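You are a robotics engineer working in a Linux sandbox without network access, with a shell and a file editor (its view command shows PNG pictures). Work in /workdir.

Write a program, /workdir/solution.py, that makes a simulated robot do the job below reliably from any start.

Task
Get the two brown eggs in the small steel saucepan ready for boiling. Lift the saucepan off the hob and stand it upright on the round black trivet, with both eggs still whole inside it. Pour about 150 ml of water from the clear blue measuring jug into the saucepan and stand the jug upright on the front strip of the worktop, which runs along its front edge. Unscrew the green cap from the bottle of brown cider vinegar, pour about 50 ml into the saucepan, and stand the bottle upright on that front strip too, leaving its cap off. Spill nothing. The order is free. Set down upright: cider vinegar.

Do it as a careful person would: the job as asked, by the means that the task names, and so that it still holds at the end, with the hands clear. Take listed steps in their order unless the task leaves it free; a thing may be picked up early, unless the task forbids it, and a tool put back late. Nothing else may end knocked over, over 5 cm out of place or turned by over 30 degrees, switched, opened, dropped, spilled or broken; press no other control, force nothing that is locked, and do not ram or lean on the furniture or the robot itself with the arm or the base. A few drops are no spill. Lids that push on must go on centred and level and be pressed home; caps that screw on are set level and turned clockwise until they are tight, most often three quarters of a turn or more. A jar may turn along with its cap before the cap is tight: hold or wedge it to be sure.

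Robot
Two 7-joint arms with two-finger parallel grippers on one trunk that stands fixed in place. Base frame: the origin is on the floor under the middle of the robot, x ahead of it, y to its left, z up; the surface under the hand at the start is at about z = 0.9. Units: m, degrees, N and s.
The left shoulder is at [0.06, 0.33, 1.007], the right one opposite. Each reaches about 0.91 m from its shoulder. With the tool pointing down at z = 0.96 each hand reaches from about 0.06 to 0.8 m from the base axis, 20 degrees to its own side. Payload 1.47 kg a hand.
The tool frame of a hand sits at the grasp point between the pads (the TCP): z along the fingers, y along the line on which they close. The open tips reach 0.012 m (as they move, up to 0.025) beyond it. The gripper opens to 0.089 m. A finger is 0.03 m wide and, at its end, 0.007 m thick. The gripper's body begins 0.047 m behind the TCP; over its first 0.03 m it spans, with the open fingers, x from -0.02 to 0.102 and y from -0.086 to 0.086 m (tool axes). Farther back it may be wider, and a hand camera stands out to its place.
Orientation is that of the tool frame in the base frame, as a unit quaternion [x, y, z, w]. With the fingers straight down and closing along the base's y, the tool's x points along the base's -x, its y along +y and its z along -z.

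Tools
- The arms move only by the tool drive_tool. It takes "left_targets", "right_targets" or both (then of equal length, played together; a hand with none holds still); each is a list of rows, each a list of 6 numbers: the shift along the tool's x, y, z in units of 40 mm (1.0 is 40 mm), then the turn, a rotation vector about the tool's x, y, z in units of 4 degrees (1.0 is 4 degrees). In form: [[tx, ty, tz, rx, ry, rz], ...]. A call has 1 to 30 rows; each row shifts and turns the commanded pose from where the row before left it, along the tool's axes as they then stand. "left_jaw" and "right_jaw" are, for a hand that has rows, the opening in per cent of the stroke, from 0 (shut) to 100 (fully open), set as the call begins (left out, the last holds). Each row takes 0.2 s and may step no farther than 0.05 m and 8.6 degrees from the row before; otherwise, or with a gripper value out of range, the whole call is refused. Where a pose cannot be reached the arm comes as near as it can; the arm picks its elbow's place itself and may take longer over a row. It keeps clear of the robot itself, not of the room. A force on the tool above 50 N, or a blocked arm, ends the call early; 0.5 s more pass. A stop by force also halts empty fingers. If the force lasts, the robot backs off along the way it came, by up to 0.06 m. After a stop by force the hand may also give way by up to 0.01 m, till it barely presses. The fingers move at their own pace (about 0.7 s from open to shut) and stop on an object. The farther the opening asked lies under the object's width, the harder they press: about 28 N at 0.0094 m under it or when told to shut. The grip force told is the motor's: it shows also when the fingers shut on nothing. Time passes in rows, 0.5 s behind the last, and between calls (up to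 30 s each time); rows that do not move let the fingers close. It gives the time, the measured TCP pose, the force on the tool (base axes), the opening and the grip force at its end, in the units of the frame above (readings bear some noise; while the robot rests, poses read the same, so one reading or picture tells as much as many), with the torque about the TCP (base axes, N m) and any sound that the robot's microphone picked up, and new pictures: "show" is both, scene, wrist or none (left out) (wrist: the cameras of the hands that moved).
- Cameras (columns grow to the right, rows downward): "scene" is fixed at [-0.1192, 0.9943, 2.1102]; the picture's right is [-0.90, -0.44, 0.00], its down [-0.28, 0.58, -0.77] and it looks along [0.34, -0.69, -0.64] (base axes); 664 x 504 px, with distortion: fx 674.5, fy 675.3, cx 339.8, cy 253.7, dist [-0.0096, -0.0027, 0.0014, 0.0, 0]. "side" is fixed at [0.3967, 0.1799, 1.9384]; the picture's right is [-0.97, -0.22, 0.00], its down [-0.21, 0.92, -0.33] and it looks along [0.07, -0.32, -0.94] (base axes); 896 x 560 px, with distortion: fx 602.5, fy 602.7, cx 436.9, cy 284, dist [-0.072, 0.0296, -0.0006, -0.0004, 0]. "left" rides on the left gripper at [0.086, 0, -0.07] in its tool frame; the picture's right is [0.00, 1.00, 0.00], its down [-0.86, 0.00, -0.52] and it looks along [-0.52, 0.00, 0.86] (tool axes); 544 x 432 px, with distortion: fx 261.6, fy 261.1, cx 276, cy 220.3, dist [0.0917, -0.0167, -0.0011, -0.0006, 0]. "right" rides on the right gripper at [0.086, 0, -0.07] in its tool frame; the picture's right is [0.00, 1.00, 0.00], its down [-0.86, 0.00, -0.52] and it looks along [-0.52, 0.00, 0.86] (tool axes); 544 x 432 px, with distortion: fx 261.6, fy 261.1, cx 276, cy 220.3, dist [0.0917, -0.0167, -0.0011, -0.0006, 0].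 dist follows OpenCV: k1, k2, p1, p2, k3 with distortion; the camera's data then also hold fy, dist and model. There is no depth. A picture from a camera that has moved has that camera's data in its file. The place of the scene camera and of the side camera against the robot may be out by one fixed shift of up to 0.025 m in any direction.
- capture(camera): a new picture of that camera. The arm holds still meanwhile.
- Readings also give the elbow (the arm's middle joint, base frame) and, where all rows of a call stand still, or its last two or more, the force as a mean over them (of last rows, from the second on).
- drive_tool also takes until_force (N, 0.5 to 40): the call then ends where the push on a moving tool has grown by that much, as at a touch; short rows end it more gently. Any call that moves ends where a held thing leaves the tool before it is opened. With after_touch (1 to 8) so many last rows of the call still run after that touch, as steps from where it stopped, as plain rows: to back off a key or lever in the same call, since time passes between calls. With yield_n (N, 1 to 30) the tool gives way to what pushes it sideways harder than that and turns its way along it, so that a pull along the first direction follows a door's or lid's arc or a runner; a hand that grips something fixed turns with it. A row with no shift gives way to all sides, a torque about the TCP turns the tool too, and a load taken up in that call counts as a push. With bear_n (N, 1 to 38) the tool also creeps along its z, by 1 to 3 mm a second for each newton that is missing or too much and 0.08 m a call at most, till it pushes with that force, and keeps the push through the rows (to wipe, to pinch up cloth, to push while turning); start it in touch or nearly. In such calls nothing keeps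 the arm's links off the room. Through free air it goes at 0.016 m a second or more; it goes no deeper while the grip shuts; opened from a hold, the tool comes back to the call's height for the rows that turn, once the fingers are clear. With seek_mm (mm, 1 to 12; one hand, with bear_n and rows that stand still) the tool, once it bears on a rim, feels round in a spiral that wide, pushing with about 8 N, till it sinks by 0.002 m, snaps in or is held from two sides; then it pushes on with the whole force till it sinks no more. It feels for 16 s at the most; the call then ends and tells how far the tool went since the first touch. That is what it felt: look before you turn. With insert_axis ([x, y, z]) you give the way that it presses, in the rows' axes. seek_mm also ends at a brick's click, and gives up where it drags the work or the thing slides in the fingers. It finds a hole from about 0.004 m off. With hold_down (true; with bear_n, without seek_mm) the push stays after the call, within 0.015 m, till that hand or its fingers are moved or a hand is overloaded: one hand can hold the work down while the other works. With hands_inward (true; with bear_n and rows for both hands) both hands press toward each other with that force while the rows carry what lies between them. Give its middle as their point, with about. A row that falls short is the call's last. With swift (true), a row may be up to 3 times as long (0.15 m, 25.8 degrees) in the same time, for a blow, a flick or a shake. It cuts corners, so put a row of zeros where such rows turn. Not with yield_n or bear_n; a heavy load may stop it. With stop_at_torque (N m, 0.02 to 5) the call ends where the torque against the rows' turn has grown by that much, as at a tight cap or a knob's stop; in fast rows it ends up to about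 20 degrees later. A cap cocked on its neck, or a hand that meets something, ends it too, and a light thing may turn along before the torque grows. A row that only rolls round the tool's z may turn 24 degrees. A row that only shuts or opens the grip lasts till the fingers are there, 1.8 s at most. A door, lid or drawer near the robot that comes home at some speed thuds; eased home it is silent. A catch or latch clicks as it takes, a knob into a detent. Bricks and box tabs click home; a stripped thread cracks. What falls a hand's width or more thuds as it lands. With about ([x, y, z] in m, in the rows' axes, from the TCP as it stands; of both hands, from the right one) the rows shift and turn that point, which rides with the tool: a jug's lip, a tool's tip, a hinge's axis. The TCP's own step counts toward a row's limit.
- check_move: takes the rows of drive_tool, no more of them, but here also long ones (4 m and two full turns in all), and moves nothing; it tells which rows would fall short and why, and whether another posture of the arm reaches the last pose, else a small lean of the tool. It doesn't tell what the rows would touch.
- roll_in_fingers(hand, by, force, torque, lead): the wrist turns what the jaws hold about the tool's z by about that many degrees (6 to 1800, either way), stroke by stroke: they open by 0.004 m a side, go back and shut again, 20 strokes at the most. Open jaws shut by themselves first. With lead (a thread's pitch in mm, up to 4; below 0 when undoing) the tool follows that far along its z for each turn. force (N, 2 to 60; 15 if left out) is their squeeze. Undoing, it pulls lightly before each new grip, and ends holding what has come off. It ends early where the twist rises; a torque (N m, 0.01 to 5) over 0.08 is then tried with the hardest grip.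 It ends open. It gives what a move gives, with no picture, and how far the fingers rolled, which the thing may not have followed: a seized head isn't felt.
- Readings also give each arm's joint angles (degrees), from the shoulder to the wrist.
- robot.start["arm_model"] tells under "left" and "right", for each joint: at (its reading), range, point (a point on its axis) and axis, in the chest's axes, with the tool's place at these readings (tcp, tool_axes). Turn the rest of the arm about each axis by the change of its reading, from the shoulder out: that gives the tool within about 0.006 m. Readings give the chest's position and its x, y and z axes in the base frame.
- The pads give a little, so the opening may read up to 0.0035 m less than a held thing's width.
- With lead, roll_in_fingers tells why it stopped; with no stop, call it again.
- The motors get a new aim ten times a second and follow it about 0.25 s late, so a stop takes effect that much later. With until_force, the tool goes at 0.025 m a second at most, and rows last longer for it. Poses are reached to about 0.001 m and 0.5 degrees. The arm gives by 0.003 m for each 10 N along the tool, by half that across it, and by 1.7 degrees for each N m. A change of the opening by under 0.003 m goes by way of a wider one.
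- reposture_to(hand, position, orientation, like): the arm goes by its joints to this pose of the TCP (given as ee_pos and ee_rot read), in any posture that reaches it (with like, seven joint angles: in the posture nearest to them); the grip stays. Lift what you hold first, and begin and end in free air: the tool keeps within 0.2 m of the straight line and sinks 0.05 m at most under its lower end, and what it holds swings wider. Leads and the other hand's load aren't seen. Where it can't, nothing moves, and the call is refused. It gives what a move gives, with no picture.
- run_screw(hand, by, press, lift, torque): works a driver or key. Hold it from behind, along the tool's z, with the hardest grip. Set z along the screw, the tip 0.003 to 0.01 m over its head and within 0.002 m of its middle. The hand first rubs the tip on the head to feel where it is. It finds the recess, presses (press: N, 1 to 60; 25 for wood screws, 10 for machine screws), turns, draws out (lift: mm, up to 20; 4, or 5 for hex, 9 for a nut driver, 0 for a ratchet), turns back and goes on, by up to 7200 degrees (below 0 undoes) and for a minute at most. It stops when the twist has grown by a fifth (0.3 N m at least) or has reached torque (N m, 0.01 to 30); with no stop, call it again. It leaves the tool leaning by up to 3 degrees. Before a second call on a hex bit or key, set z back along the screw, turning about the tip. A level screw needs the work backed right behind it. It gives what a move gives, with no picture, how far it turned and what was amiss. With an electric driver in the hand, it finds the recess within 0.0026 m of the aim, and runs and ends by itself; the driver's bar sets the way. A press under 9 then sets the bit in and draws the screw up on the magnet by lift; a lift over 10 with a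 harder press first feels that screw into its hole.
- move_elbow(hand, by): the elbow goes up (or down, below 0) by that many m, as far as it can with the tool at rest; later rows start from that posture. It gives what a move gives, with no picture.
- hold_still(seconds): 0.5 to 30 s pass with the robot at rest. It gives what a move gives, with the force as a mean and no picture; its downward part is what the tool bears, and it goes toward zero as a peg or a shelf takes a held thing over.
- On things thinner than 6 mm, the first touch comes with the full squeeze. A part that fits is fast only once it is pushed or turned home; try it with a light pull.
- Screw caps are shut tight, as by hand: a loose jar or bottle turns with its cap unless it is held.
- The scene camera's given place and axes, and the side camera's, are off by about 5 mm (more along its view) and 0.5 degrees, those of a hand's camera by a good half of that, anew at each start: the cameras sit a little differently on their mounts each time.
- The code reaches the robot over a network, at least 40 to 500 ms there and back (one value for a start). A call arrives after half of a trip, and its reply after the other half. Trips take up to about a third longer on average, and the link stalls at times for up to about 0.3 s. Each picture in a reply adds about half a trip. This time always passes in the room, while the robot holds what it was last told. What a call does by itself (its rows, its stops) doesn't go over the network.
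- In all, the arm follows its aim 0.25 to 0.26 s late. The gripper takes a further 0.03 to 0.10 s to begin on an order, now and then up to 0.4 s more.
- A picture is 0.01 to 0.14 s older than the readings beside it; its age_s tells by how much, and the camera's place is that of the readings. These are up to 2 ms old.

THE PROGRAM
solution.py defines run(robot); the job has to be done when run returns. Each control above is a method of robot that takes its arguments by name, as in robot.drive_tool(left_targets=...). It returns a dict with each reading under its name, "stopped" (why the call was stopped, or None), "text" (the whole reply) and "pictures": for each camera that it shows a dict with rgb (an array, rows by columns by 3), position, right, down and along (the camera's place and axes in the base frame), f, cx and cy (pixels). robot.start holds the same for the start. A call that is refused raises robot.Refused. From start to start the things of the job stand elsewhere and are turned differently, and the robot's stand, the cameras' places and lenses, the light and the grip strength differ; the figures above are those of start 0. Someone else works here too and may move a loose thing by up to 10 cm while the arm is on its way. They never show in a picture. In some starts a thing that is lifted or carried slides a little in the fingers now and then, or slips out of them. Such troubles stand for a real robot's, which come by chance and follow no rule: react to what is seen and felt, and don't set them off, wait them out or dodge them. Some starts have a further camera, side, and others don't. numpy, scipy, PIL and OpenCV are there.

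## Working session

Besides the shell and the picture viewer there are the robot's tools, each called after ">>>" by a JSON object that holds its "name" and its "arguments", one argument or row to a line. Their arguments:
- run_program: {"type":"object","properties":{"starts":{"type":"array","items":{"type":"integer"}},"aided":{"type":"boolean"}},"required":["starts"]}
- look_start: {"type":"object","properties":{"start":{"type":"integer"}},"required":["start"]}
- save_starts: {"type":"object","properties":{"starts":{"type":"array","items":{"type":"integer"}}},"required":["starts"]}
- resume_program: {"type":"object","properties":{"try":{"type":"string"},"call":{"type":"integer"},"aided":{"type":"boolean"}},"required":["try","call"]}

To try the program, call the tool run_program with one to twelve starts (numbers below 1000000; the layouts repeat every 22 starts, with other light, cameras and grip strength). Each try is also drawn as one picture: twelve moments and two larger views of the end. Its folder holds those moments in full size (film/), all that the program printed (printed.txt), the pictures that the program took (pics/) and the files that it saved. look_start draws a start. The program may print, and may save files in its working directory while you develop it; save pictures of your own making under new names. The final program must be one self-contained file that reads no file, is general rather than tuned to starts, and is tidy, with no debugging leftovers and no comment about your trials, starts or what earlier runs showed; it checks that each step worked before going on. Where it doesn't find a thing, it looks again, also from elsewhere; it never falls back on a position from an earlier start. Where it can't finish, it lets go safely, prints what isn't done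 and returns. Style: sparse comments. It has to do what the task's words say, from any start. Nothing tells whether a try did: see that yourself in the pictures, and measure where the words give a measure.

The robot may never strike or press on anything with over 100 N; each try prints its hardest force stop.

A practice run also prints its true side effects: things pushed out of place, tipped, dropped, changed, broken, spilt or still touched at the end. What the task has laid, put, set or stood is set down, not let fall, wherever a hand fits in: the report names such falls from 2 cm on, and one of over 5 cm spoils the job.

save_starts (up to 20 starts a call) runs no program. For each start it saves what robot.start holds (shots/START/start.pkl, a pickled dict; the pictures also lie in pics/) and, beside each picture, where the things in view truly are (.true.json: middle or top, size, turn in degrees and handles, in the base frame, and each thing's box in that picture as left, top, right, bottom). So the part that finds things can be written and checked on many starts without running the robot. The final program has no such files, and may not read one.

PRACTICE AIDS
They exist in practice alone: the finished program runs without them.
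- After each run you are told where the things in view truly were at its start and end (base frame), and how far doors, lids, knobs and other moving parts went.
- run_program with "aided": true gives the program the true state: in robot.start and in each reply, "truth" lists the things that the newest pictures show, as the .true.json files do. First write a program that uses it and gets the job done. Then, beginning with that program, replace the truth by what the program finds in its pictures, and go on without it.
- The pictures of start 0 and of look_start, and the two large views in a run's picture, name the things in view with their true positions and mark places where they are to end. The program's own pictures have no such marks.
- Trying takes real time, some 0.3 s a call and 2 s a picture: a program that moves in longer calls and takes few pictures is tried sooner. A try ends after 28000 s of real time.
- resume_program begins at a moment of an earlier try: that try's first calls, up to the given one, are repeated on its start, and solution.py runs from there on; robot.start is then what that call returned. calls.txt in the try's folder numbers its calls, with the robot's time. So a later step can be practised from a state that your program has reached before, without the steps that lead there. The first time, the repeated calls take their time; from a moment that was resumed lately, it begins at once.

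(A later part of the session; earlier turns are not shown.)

>>> {"name": "run_program", "arguments": {
  "starts": [880,881,882,883,884,885,886,887,888,889,890,891],
  "aided": true
}}

```text
start 880: the program ran to its end; ended at 36 s after 24 calls; force stops 0; side effects: none; picture: runs/014_start880/film.png
truly, at the start (base frame, m): small saucepan middle [0.739, -0.095, 0.996], turned -176.0 degrees; trivet middle [0.405, -0.092, 0.909], turned 65.0 degrees; measuring jug middle [0.411, -0.405, 0.972], turned -29.0 degrees; front worktop strip top [0.385, -0.05, 0.9], turned -90.0 degrees; cider vinegar bottle middle [0.402, 0.121, 1.016], turned -124.0 degrees; lid middle [0.402, 0.121, 1.127], turned -124.0 degrees; front right burner knob middle [0.569, -0.151, 0.916], turned to 0.0 degrees (shut 0.0, open 150.0); back right burner knob middle [0.569, -0.217, 0.916], turned to 0.0 degrees (shut 0.0, open 150.0); middle burner knob middle [0.569, -0.085, 0.916], turned to 0.0 degrees (shut 0.0, open 150.0); front left burner knob middle [0.569, -0.019, 0.916], turned to 0.0 degrees (shut 0.0, open 150.0); back left burner knob middle [0.569, 0.047, 0.916], turned to 0.0 degrees (shut 0.0, open 150.0)
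truly, at the end (base frame, m): small saucepan middle [0.739, -0.095, 0.996], turned -176.0 degrees; trivet middle [0.405, -0.092, 0.909], turned 65.0 degrees; measuring jug middle [0.411, -0.405, 0.972], turned -29.0 degrees; front worktop strip top [0.385, -0.05, 0.9], turned -90.0 degrees; cider vinegar bottle middle [0.402, 0.121, 1.016], turned -124.0 degrees; lid middle [0.402, 0.121, 1.127], turned -124.0 degrees; cooker hood light button middle [0.586, -0.265, 1.69], slid to -0.0 (shut 0.0, open 0.002); cooker hood low fan button middle [0.586, -0.315, 1.69], slid to -0.0 (shut 0.0, open 0.002); front right burner knob middle [0.569, -0.151, 0.916], turned to 0.0 degrees (shut 0.0, open 150.0); middle burner knob middle [0.569, -0.085, 0.916], turned to 0.0 degrees (shut 0.0, open 150.0); cooker hood high fan button middle [0.586, -0.35, 1.69], slid to -0.0 (shut 0.0, open 0.002); back right burner knob middle [0.569, -0.217, 0.916], turned to 0.0 degrees (shut 0.0, open 150.0); back left burner knob middle [0.569, 0.047, 0.916], turned to 0.0 degrees (shut 0.0, open 150.0); front left burner knob middle [0.569, -0.019, 0.916], turned to 0.0 degrees (shut 0.0, open 150.0); small burner cap middle [0.699, 0.118, 0.935], turned -90.0 degrees; small burner crown middle [0.699, 0.118, 0.926], turned -90.0 degrees
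truly, parts that move: front right burner knob turns from 0 (shut) to 150 (open) degrees: 0 at the start, 0 to 0 on the way, 0 at the end; back right burner knob turns from 0 (shut) to 150 (open) degrees: 0 at the start, 0 to 0 on the way, 0 at the end; middle burner knob turns from 0 (shut) to 150 (open) degrees: 0 at the start, 0 to 0 on the way, 0 at the end; front left burner knob turns from 0 (shut) to 150 (open) degrees: 0 at the start, 0 to 0 on the way, 0 at the end; back left burner knob turns from 0 (shut) to 150 (open) degrees: 0 at the start, 0 to 0 on the way, 0 at the end; cooker hood light button slides from 0 (shut) to 2 (open) mm: -0 at the start, -0 to -0 on the way, -0 at the end; cooker hood low fan button slides from 0 (shut) to 2 (open) mm: -0 at the start, -0 to -0 on the way, -0 at the end; cooker hood high fan button slides from 0 (shut) to 2 (open) mm: -0 at the start, -0 to -0 on the way, -0 at the end
Not done: probe

start 881: the program ran to its end; ended at 29 s after 24 calls; force stops 0; side effects: none; picture: runs/014_start881/film.png
truly, at the start (base frame, m): small saucepan middle [0.789, -0.044, 0.996], turned -175.0 degrees; trivet middle [0.484, -0.016, 0.909], turned -49.0 degrees; measuring jug middle [0.502, -0.299, 0.972], turned -80.0 degrees; front worktop strip top [0.435, 0.0, 0.9], turned -90.0 degrees; cider vinegar bottle middle [0.454, 0.18, 1.016], turned -25.0 degrees; lid middle [0.454, 0.18, 1.127], turned -25.0 degrees; back left burner knob middle [0.619, 0.097, 0.916], turned to 0.0 degrees (shut 0.0, open 150.0); front left burner knob middle [0.619, 0.031, 0.916], turned to 0.0 degrees (shut 0.0, open 150.0)
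truly, at the end (base frame, m): small saucepan middle [0.789, -0.044, 0.996], turned -175.0 degrees; trivet middle [0.484, -0.016, 0.909], turned -49.0 degrees; measuring jug middle [0.502, -0.299, 0.972], turned -80.0 degrees; front worktop strip top [0.435, 0.0, 0.9], turned -90.0 degrees; cider vinegar bottle middle [0.454, 0.18, 1.016], turned -25.0 degrees; lid middle [0.454, 0.18, 1.127], turned -25.0 degrees; cooker hood light button middle [0.636, -0.215, 1.69], slid to -0.0 (shut 0.0, open 0.002); back right burner knob middle [0.619, -0.167, 0.916], turned to 0.0 degrees (shut 0.0, open 150.0); front right burner knob middle [0.619, -0.101, 0.916], turned to 0.0 degrees (shut 0.0, open 150.0); back left burner knob middle [0.619, 0.097, 0.916], turned to 0.0 degrees (shut 0.0, open 150.0); middle burner knob middle [0.619, -0.035, 0.916], turned to 0.0 degrees (shut 0.0, open 150.0); front left burner knob middle [0.619, 0.031, 0.916], turned to 0.0 degrees (shut 0.0, open 150.0)
truly, parts that move: back left burner knob turns from 0 (shut) to 150 (open) degrees: 0 at the start, 0 to 0 on the way, 0 at the end; front left burner knob turns from 0 (shut) to 150 (open) degrees: 0 at the start, 0 to 0 on the way, 0 at the end; back right burner knob turns from 0 (shut) to 150 (open) degrees: 0 at the start, 0 to 0 on the way, 0 at the end; front right burner knob turns from 0 (shut) to 150 (open) degrees: 0 at the start, 0 to 0 on the way, 0 at the end; cooker hood light button slides from 0 (shut) to 2 (open) mm: -0 at the start, -0 to -0 on the way, -0 at the end; middle burner knob turns from 0 (shut) to 150 (open) degrees: 0 at the start, 0 to 0 on the way, 0 at the end
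Not done: probe

start 882: the program ran to its end; ended at 32 s after 24 calls; force stops 0; side effects: none; picture: runs/014_start882/film.png
truly, at the start (base frame, m): small saucepan middle [0.839, -0.095, 0.996], turned -176.0 degrees; trivet middle [0.434, -0.081, 0.909], turned 82.0 degrees; measuring jug middle [0.563, -0.317, 0.972], turned 0.0 degrees; front worktop strip top [0.485, -0.05, 0.9], turned -90.0 degrees; cider vinegar bottle middle [0.496, 0.117, 1.016], turned 25.0 degrees; lid middle [0.496, 0.117, 1.127], turned 25.0 degrees
truly, at the end (base frame, m): small saucepan middle [0.839, -0.095, 0.996], turned -176.0 degrees; trivet middle [0.434, -0.081, 0.909], turned 82.0 degrees; measuring jug middle [0.563, -0.317, 0.972], turned 0.0 degrees; front worktop strip top [0.485, -0.05, 0.9], turned -90.0 degrees; cider vinegar bottle middle [0.496, 0.117, 1.016], turned 25.0 degrees; lid middle [0.496, 0.117, 1.127], turned 25.0 degrees; front right burner knob middle [0.669, -0.151, 0.916], turned to 0.0 degrees (shut 0.0, open 150.0); middle burner knob middle [0.669, -0.085, 0.916], turned to 0.0 degrees (shut 0.0, open 150.0)
truly, parts that move: back right burner knob turns from 0 (shut) to 150 (open) degrees: 0 at the start, 0 to 0 on the way, 0 at the end; front right burner knob turns from 0 (shut) to 150 (open) degrees: 0 at the start, 0 to 0 on the way, 0 at the end; middle burner knob turns from 0 (shut) to 150 (open) degrees: 0 at the start, 0 to 0 on the way, 0 at the end
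Not done: probe

start 883: the program ran to its end; ended at 37 s after 24 calls; force stops 0; side effects: none; picture: runs/014_start883/film.png
truly, at the start (base frame, m): small saucepan middle [0.839, 0.105, 0.996], turned -176.0 degrees; trivet middle [0.458, 0.119, 0.909], turned -72.0 degrees; measuring jug middle [0.551, -0.128, 0.972], turned -9.0 degrees; front worktop strip top [0.485, 0.15, 0.9], turned -90.0 degrees; cider vinegar bottle middle [0.533, 0.37, 1.016], turned 91.0 degrees; lid middle [0.533, 0.37, 1.127], turned 91.0 degrees
truly, at the end (base frame, m): small saucepan middle [0.839, 0.105, 0.996], turned -176.0 degrees; trivet middle [0.458, 0.119, 0.909], turned -72.0 degrees; measuring jug middle [0.551, -0.128, 0.972], turned -9.0 degrees; front worktop strip top [0.485, 0.15, 0.9], turned -90.0 degrees; cider vinegar bottle middle [0.533, 0.37, 1.016], turned 91.0 degrees; lid middle [0.533, 0.37, 1.127], turned 91.0 degrees; cooker hood low fan button middle [0.686, -0.115, 1.69], slid to -0.0 (shut 0.0, open 0.002); cooker hood light button middle [0.686, -0.065, 1.69], slid to -0.0 (shut 0.0, open 0.002); middle burner knob middle [0.669, 0.115, 0.916], turned to 0.0 degrees (shut 0.0, open 150.0); front left burner knob middle [0.669, 0.181, 0.916], turned to 0.0 degrees (shut 0.0, open 150.0)
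truly, parts that move: back left burner knob turns from 0 (shut) to 150 (open) degrees: 0 at the start, 0 to 0 on the way, 0 at the end; front left burner knob turns from 0 (shut) to 150 (open) degrees: 0 at the start, 0 to 0 on the way, 0 at the end; middle burner knob turns from 0 (shut) to 150 (open) degrees: 0 at the start, 0 to 0 on the way, 0 at the end; cooker hood low fan button slides from 0 (shut) to 2 (open) mm: -0 at the start, -0 to -0 on the way, -0 at the end; cooker hood light button slides from 0 (shut) to 2 (open) mm: -0 at the start, -0 to -0 on the way, -0 at the end
Not done: probe

start 884: the program ran to its end; ended at 29 s after 24 calls; force stops 0; side effects: none; picture: runs/014_start884/film.png
truly, at the start (base frame, m): small saucepan middle [0.839, 0.155, 0.996], turned -176.0 degrees; trivet middle [0.515, 0.187, 0.909], turned 90.0 degrees; measuring jug middle [0.49, -0.139, 0.972], turned -87.0 degrees; front worktop strip top [0.485, 0.2, 0.9], turned -90.0 degrees; cider vinegar bottle middle [0.552, 0.407, 1.016], turned 152.0 degrees; back right burner knob middle [0.669, 0.033, 0.916], turned to 0.0 degrees (shut 0.0, open 150.0); lid middle [0.552, 0.407, 1.127], turned 152.0 degrees; front right burner knob middle [0.669, 0.099, 0.916], turned to 0.0 degrees (shut 0.0, open 150.0); middle burner knob middle [0.669, 0.165, 0.916], turned to 0.0 degrees (shut 0.0, open 150.0)
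truly, at the end (base frame, m): small saucepan middle [0.839, 0.155, 0.996], turned -176.0 degrees; trivet middle [0.515, 0.187, 0.909], turned 90.0 degrees; measuring jug middle [0.49, -0.139, 0.972], turned -87.0 degrees; front worktop strip top [0.485, 0.2, 0.9], turned -90.0 degrees; cider vinegar bottle middle [0.552, 0.407, 1.016], turned 152.0 degrees; lid middle [0.552, 0.407, 1.127], turned 152.0 degrees; middle burner knob middle [0.669, 0.165, 0.916], turned to 0.0 degrees (shut 0.0, open 150.0); front right burner knob middle [0.669, 0.099, 0.916], turned to 0.0 degrees (shut 0.0, open 150.0)
truly, parts that move: back right burner knob turns from 0 (shut) to 150 (open) degrees: 0 at the start, 0 to 0 on the way, 0 at the end; front right burner knob turns from 0 (shut) to 150 (open) degrees: 0 at the start, 0 to 0 on the way, 0 at the end; middle burner knob turns from 0 (shut) to 150 (open) degrees: 0 at the start, 0 to 0 on the way, 0 at the end; front left burner knob turns from 0 (shut) to 150 (open) degrees: 0 at the start, 0 to 0 on the way, 0 at the end; back left burner knob turns from 0 (shut) to 150 (open) degrees: 0 at the start, 0 to 0 on the way, 0 at the end
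Not done: probe

start 885: the program ran to its end; ended at 34 s after 24 calls; force stops 0; side effects: none; picture: runs/014_start885/film.png
truly, at the start (base frame, m): small saucepan middle [0.839, 0.105, 0.996], turned -176.0 degrees; trivet middle [0.493, 0.017, 0.909], turned 94.0 degrees; measuring jug middle [0.518, -0.196, 0.972], turned 92.0 degrees; front worktop strip top [0.485, 0.15, 0.9], turned -90.0 degrees; cider vinegar bottle middle [0.55, 0.296, 1.016], turned 11.0 degrees; lid middle [0.55, 0.296, 1.127], turned 11.0 degrees; back right burner knob middle [0.669, -0.017, 0.916], turned to 0.0 degrees (shut 0.0, open 150.0); front right burner knob middle [0.669, 0.049, 0.916], turned to 0.0 degrees (shut 0.0, open 150.0); middle burner knob middle [0.669, 0.115, 0.916], turned to 0.0 degrees (shut 0.0, open 150.0); front left burner knob middle [0.669, 0.181, 0.916], turned to 0.0 degrees (shut 0.0, open 150.0)
truly, at the end (base frame, m): small saucepan middle [0.839, 0.105, 0.996], turned -176.0 degrees; trivet middle [0.493, 0.017, 0.909], turned 94.0 degrees; measuring jug middle [0.518, -0.196, 0.972], turned 92.0 degrees; front worktop strip top [0.485, 0.15, 0.9], turned -90.0 degrees; cider vinegar bottle middle [0.55, 0.296, 1.016], turned 11.0 degrees; lid middle [0.55, 0.296, 1.127], turned 11.0 degrees; cooker hood high fan button middle [0.686, -0.15, 1.69], slid to -0.0 (shut 0.0, open 0.002); cooker hood low fan button middle [0.686, -0.115, 1.69], slid to -0.0 (shut 0.0, open 0.002); cooker hood light button middle [0.686, -0.065, 1.69], slid to -0.0 (shut 0.0, open 0.002); middle burner knob middle [0.669, 0.115, 0.916], turned to 0.0 degrees (shut 0.0, open 150.0); front left burner knob middle [0.669,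 0.181, 0.916], turned to 0.0 degrees (shut 0.0, open 150.0)
truly, parts that move: back right burner knob turns from 0 (shut) to 150 (open) degrees: 0 at the start, 0 to 0 on the way, 0 at the end; front right burner knob turns from 0 (shut) to 150 (open) degrees: 0 at the start, 0 to 0 on the way, 0 at the end; middle burner knob turns from 0 (shut) to 150 (open) degrees: 0 at the start, 0 to 0 on the way, 0 at the end; front left burner knob turns from 0 (shut) to 150 (open) degrees: 0 at the start, 0 to 0 on the way, 0 at the end; back left burner knob turns from 0 (shut) to 150 (open) degrees: 0 at the start, 0 to 0 on the way, 0 at the end; cooker hood high fan button slides from 0 (shut) to 2 (open) mm: -0 at the start, -0 to -0 on the way, -0 at the end; cooker hood low fan button slides from 0 (shut) to 2 (open) mm: -0 at the start, -0 to -0 on the way, -0 at the end; cooker hood light button slides from 0 (shut) to 2 (open) mm: -0 at the start, -0 to -0 on the way, -0 at the end
Not done: probe

start 886: the program ran to its end; ended at 33 s after 24 calls; force stops 0; side effects: none; picture: runs/014_start886/film.png
truly, at the start (base frame, m): small saucepan middle [0.789, 0.055, 0.996], turned -176.0 degrees; trivet middle [0.487, 0.043, 0.909], turned -179.0 degrees; measuring jug middle [0.462, -0.164, 0.972], turned -164.0 degrees; front worktop strip top [0.435, 0.1, 0.9], turned -90.0 degrees; cider vinegar bottle middle [0.476, 0.259, 1.016], turned 42.0 degrees; lid middle [0.476, 0.259, 1.127], turned 42.0 degrees; back right burner knob middle [0.619, -0.067, 0.916], turned to 0.0 degrees (shut 0.0, open 150.0); front right burner knob middle [0.619, -0.001, 0.916], turned to 0.0 degrees (shut 0.0, open 150.0); middle burner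 knob middle [0.619, 0.065, 0.916], turned to 0.0 degrees (shut 0.0, open 150.0); front left burner knob middle [0.619, 0.131, 0.916], turned to 0.0 degrees (shut 0.0, open 150.0); medium burner cap middle [0.75, -0.141, 0.935], turned -90.0 degrees; back left burner knob middle [0.619, 0.197, 0.916], turned to 0.0 degrees (shut 0.0, open 150.0); medium burner crown middle [0.75, -0.141, 0.926], turned -90.0 degrees
truly, at the end (base frame, m): small saucepan middle [0.789, 0.055, 0.996], turned -176.0 degrees; trivet middle [0.487, 0.043, 0.909], turned -179.0 degrees; measuring jug middle [0.462, -0.164, 0.972], turned -164.0 degrees; front worktop strip top [0.435, 0.1, 0.9], turned -90.0 degrees; cider vinegar bottle middle [0.476, 0.259, 1.016], turned 42.0 degrees; lid middle [0.476, 0.259, 1.127], turned 42.0 degrees; front left burner knob middle [0.619, 0.131, 0.916], turned to 0.0 degrees (shut 0.0, open 150.0); back left burner knob middle [0.619, 0.197, 0.916], turned to 0.0 degrees (shut 0.0, open 150.0); back right burner knob middle [0.619, -0.067, 0.916], turned to 0.0 degrees (shut 0.0, open 150.0); middle burner knob middle [0.619, 0.065, 0.916], turned to 0.0 degrees (shut 0.0, open 150.0); front right burner knob middle [0.619, -0.001, 0.916], turned to 0.0 degrees (shut 0.0, open 150.0)
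truly, parts that move: back right burner knob turns from 0 (shut) to 150 (open) degrees: 0 at the start, 0 to 0 on the way, 0 at the end; front right burner knob turns from 0 (shut) to 150 (open) degrees: 0 at the start, 0 to 0 on the way, 0 at the end; middle burner knob turns from 0 (shut) to 150 (open) degrees: 0 at the start, 0 to 0 on the way, 0 at the end; front left burner knob turns from 0 (shut) to 150 (open) degrees: 0 at the start, 0 to 0 on the way, 0 at the end; back left burner knob turns from 0 (shut) to 150 (open) degrees: 0 at the start, 0 to 0 on the way, 0 at the end
Not done: probe

start 887: the program ran to its end; ended at 32 s after 24 calls; force stops 0; side effects: none; picture: runs/014_start887/film.png
truly, at the start (base frame, m): small saucepan middle [0.789, 0.105, 0.996], turned -176.0 degrees; trivet middle [0.476, 0.106, 0.909], turned 168.0 degrees; measuring jug middle [0.455, -0.171, 0.972], turned -47.0 degrees; front worktop strip top [0.435, 0.15, 0.9], turned -90.0 degrees; cider vinegar bottle middle [0.503, 0.324, 1.016], turned 123.0 degrees; lid middle [0.503, 0.324, 1.127], turned 123.0 degrees; back right burner knob middle [0.619, -0.017, 0.916], turned to 0.0 degrees (shut 0.0, open 150.0); front right burner knob middle [0.619, 0.049, 0.916], turned to 0.0 degrees (shut 0.0, open 150.0); middle burner knob middle [0.619, 0.115, 0.916], turned to 0.0 degrees (shut 0.0, open 150.0); front left burner knob middle [0.619, 0.181, 0.916], turned to 0.0 degrees (shut 0.0, open 150.0); medium burner cap middle [0.75, -0.091, 0.935], turned -90.0 degrees; medium burner crown middle [0.75, -0.091, 0.926], turned -90.0 degrees
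truly, at the end (base frame, m): small saucepan middle [0.789, 0.105, 0.996], turned -176.0 degrees; trivet middle [0.476, 0.106, 0.909], turned 168.0 degrees; measuring jug middle [0.455, -0.171, 0.972], turned -47.0 degrees; front worktop strip top [0.435, 0.15, 0.9], turned -90.0 degrees; cider vinegar bottle middle [0.503, 0.324, 1.016], turned 123.0 degrees; lid middle [0.503, 0.324, 1.127], turned 123.0 degrees; cooker hood high fan button middle [0.636, -0.15, 1.69], slid to -0.0 (shut 0.0, open 0.002); middle burner knob middle [0.619, 0.115, 0.916], turned to 0.0 degrees (shut 0.0, open 150.0); front left burner knob middle [0.619, 0.181, 0.916], turned to 0.0 degrees (shut 0.0, open 150.0); front right burner knob middle [0.619, 0.049, 0.916], turned to 0.0 degrees (shut 0.0, open 150.0); back left burner knob middle [0.619, 0.247, 0.916], turned to 0.0 degrees (shut 0.0, open 150.0); back right burner knob middle [0.619, -0.017, 0.916], turned to 0.0 degrees (shut 0.0, open 150.0)
truly, parts that move: back right burner knob turns from 0 (shut) to 150 (open) degrees: 0 at the start, 0 to 0 on the way, 0 at the end; front right burner knob turns from 0 (shut) to 150 (open) degrees: 0 at the start, 0 to 0 on the way, 0 at the end; middle burner knob turns from 0 (shut) to 150 (open) degrees: 0 at the start, 0 to 0 on the way, 0 at the end; front left burner knob turns from 0 (shut) to 150 (open) degrees: 0 at the start, 0 to 0 on the way, 0 at the end; cooker hood high fan button slides from 0 (shut) to 2 (open) mm: -0 at the start, -0 to -0 on the way, -0 at the end; back left burner knob turns from 0 (shut) to 150 (open) degrees: 0 at the start, 0 to 0 on the way, 0 at the end
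Not done: probe

start 888: the program ran to its end; ended at 34 s after 24 calls; force stops 0; side effects: none; picture: runs/014_start888/film.png
truly, at the start (base frame, m): small saucepan middle [0.839, 0.155, 0.996], turned -176.0 degrees; trivet middle [0.546, 0.2, 0.909], turned -174.0 degrees; measuring jug middle [0.486, -0.13, 0.972], turned -63.0 degrees; front worktop strip top [0.485, 0.2, 0.9], turned -90.0 degrees; cider vinegar bottle middle [0.505, 0.414, 1.016], turned 150.0 degrees; lid middle [0.505, 0.414, 1.127], turned 150.0 degrees; back right burner knob middle [0.669, 0.033, 0.916], turned to 0.0 degrees (shut 0.0, open 150.0); front right burner knob middle [0.669, 0.099, 0.916], turned to 0.0 degrees (shut 0.0, open 150.0); middle burner knob middle [0.669, 0.165, 0.916], turned to 0.0 degrees (shut 0.0, open 150.0)
truly, at the end (base frame, m): small saucepan middle [0.839, 0.155, 0.996], turned -176.0 degrees; trivet middle [0.546, 0.2, 0.909], turned -174.0 degrees; measuring jug middle [0.486, -0.13, 0.972], turned -63.0 degrees; front worktop strip top [0.485, 0.2, 0.9], turned -90.0 degrees; cider vinegar bottle middle [0.505, 0.414, 1.016], turned 150.0 degrees; lid middle [0.505, 0.414, 1.127], turned 150.0 degrees; cooker hood high fan button middle [0.686, -0.1, 1.69], slid to -0.0 (shut 0.0, open 0.002); cooker hood low fan button middle [0.686, -0.065, 1.69], slid to -0.0 (shut 0.0, open 0.002); cooker hood light button middle [0.686, -0.015, 1.69], slid to -0.0 (shut 0.0, open 0.002); middle burner knob middle [0.669, 0.165, 0.916], turned to 0.0 degrees (shut 0.0, open 150.0); front right burner knob middle [0.669, 0.099, 0.916], turned to 0.0 degrees (shut 0.0, open 150.0)
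truly, parts that move: back right burner knob turns from 0 (shut) to 150 (open) degrees: 0 at the start, 0 to 0 on the way, 0 at the end; front right burner knob turns from 0 (shut) to 150 (open) degrees: 0 at the start, 0 to 0 on the way, 0 at the end; middle burner knob turns from 0 (shut) to 150 (open) degrees: 0 at the start, 0 to 0 on the way, 0 at the end; front left burner knob turns from 0 (shut) to 150 (open) degrees: 0 at the start, 0 to 0 on the way, 0 at the end; back left burner knob turns from 0 (shut) to 150 (open) degrees: 0 at the start, 0 to 0 on the way, 0 at the end; cooker hood high fan button slides from 0 (shut) to 2 (open) mm: -0 at the start, -0 to -0 on the way, -0 at the end; cooker hood low fan button slides from 0 (shut) to 2 (open) mm: -0 at the start, -0 to -0 on the way, -0 at the end; cooker hood light button slides from 0 (shut) to 2 (open) mm: -0 at the start, -0 to -0 on the way, -0 at the end
Not done: probe

start 889: the program ran to its end; ended at 39 s after 24 calls; force stops 0; side effects: none; picture: runs/014_start889/film.png
truly, at the start (base frame, m): small saucepan middle [0.739, 0.105, 0.996], turned -176.0 degrees; trivet middle [0.423, 0.144, 0.909], turned -18.0 degrees; measuring jug middle [0.424, -0.157, 0.972], turned 132.0 degrees; front worktop strip top [0.385, 0.15, 0.9], turned -90.0 degrees; cider vinegar bottle middle [0.434, 0.357, 1.016], turned -36.0 degrees; lid middle [0.434, 0.357, 1.127], turned -36.0 degrees
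truly, at the end (base frame, m): small saucepan middle [0.739, 0.105, 0.996], turned -176.0 degrees; trivet middle [0.423, 0.144, 0.909], turned -18.0 degrees; measuring jug middle [0.424, -0.157, 0.972], turned 132.0 degrees; front worktop strip top [0.385, 0.15, 0.9], turned -90.0 degrees; cider vinegar bottle middle [0.434, 0.357, 1.016], turned -36.0 degrees; lid middle [0.434, 0.357, 1.127], turned -36.0 degrees; middle burner knob middle [0.569, 0.115, 0.916], turned to 0.0 degrees (shut 0.0, open 150.0); front left burner knob middle [0.569, 0.181, 0.916], turned to 0.0 degrees (shut 0.0, open 150.0); front right burner knob middle [0.569, 0.049, 0.916], turned to 0.0 degrees (shut 0.0, open 150.0); back left burner knob middle [0.569, 0.247, 0.916], turned to 0.0 degrees (shut 0.0, open 150.0); wall cupboard light button middle [0.783, -0.43, 1.486], slid to -0.0 (shut 0.0, open 0.002); back right burner knob middle [0.569, -0.017, 0.916], turned to 0.0 degrees (shut 0.0, open 150.0); medium burner cap middle [0.7, -0.091, 0.935], turned -90.0 degrees; medium burner crown middle [0.7, -0.091, 0.926], turned -90.0 degrees
truly, parts that move: wall cupboard light button slides from 0 (shut) to 2 (open) mm: -0 at the start, -0 to -0 on the way, -0 at the end; back right burner knob turns from 0 (shut) to 150 (open) degrees: 0 at the start, 0 to 0 on the way, 0 at the end; back left burner knob turns from 0 (shut) to 150 (open) degrees: 0 at the start, 0 to 0 on the way, 0 at the end; front left burner knob turns from 0 (shut) to 150 (open) degrees: 0 at the start, 0 to 0 on the way, 0 at the end; middle burner knob turns from 0 (shut) to 150 (open) degrees: 0 at the start, 0 to 0 on the way, 0 at the end; front right burner knob turns from 0 (shut) to 150 (open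) degrees: 0 at the start, 0 to 0 on the way, 0 at the end
Not done: probe

start 890: the program ran to its end; ended at 36 s after 24 calls; force stops 0; side effects: none; picture: runs/014_start890/film.png
truly, at the start (base frame, m): small saucepan middle [0.789, -0.045, 0.996], turned -176.0 degrees; trivet middle [0.412, -0.073, 0.909], turned -71.0 degrees; measuring jug middle [0.493, -0.306, 0.972], turned -158.0 degrees; front worktop strip top [0.435, 0.0, 0.9], turned -90.0 degrees; cider vinegar bottle middle [0.461, 0.155, 1.016], turned 65.0 degrees; lid middle [0.461, 0.155, 1.127], turned 65.0 degrees; back left burner knob middle [0.619, 0.097, 0.916], turned to 0.0 degrees (shut 0.0, open 150.0); front left burner knob middle [0.619, 0.031, 0.916], turned to 0.0 degrees (shut 0.0, open 150.0); middle burner knob middle [0.619, -0.035, 0.916], turned to 0.0 degrees (shut 0.0, open 150.0)
truly, at the end (base frame, m): small saucepan middle [0.789, -0.045, 0.996], turned -176.0 degrees; trivet middle [0.412, -0.073, 0.909], turned -71.0 degrees; measuring jug middle [0.493, -0.306, 0.972], turned -158.0 degrees; front worktop strip top [0.435, 0.0, 0.9], turned -90.0 degrees; cider vinegar bottle middle [0.461, 0.155, 1.016], turned 65.0 degrees; lid middle [0.461, 0.155, 1.127], turned 65.0 degrees; back left burner knob middle [0.619, 0.097, 0.916], turned to 0.0 degrees (shut 0.0, open 150.0); back right burner knob middle [0.619, -0.167, 0.916], turned to 0.0 degrees (shut 0.0, open 150.0); front right burner knob middle [0.619, -0.101, 0.916], turned to 0.0 degrees (shut 0.0, open 150.0); front left burner knob middle [0.619, 0.031, 0.916], turned to 0.0 degrees (shut 0.0, open 150.0); middle burner knob middle [0.619, -0.035, 0.916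], turned to 0.0 degrees (shut 0.0, open 150.0)
truly, parts that move: back left burner knob turns from 0 (shut) to 150 (open) degrees: 0 at the start, 0 to 0 on the way, 0 at the end; front left burner knob turns from 0 (shut) to 150 (open) degrees: 0 at the start, 0 to 0 on the way, 0 at the end; middle burner knob turns from 0 (shut) to 150 (open) degrees: 0 at the start, 0 to 0 on the way, 0 at the end; back right burner knob turns from 0 (shut) to 150 (open) degrees: 0 at the start, 0 to 0 on the way, 0 at the end; front right burner knob turns from 0 (shut) to 150 (open) degrees: 0 at the start, 0 to 0 on the way, 0 at the end
Not done: probe

start 891: the program ran to its end; ended at 32 s after 24 calls; force stops 0; side effects: none; picture: runs/014_start891/film.png
truly, at the start (base frame, m): small saucepan middle [0.839, -0.095, 0.996], turned -176.0 degrees; trivet middle [0.439, -0.045, 0.909], turned 153.0 degrees; measuring jug middle [0.523, -0.296, 0.972], turned -166.0 degrees; front worktop strip top [0.485, -0.05, 0.9], turned -90.0 degrees; cider vinegar bottle middle [0.533, 0.138, 1.016], turned 22.0 degrees; lid middle [0.533, 0.138, 1.127], turned 22.0 degrees
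truly, at the end (base frame, m): small saucepan middle [0.839, -0.095, 0.996], turned -176.0 degrees; trivet middle [0.439, -0.045, 0.909], turned 153.0 degrees; measuring jug middle [0.523, -0.296, 0.972], turned -166.0 degrees; front worktop strip top [0.485, -0.05, 0.9], turned -90.0 degrees; cider vinegar bottle middle [0.533, 0.138, 1.016], turned 22.0 degrees; lid middle [0.533, 0.138, 1.127], turned 22.0 degrees; front right burner knob middle [0.669, -0.151, 0.916], turned to 0.0 degrees (shut 0.0, open 150.0); middle burner knob middle [0.669, -0.085, 0.916], turned to 0.0 degrees (shut 0.0, open 150.0); back right burner knob middle [0.669, -0.217, 0.916], turned to 0.0 degrees (shut 0.0, open 150.0)
truly, parts that move: back right burner knob turns from 0 (shut) to 150 (open) degrees: 0 at the start, 0 to 0 on the way, 0 at the end; front right burner knob turns from 0 (shut) to 150 (open) degrees: 0 at the start, 0 to 0 on the way, 0 at the end; middle burner knob turns from 0 (shut) to 150 (open) degrees: 0 at the start, 0 to 0 on the way, 0 at the end
Not done: probe
```

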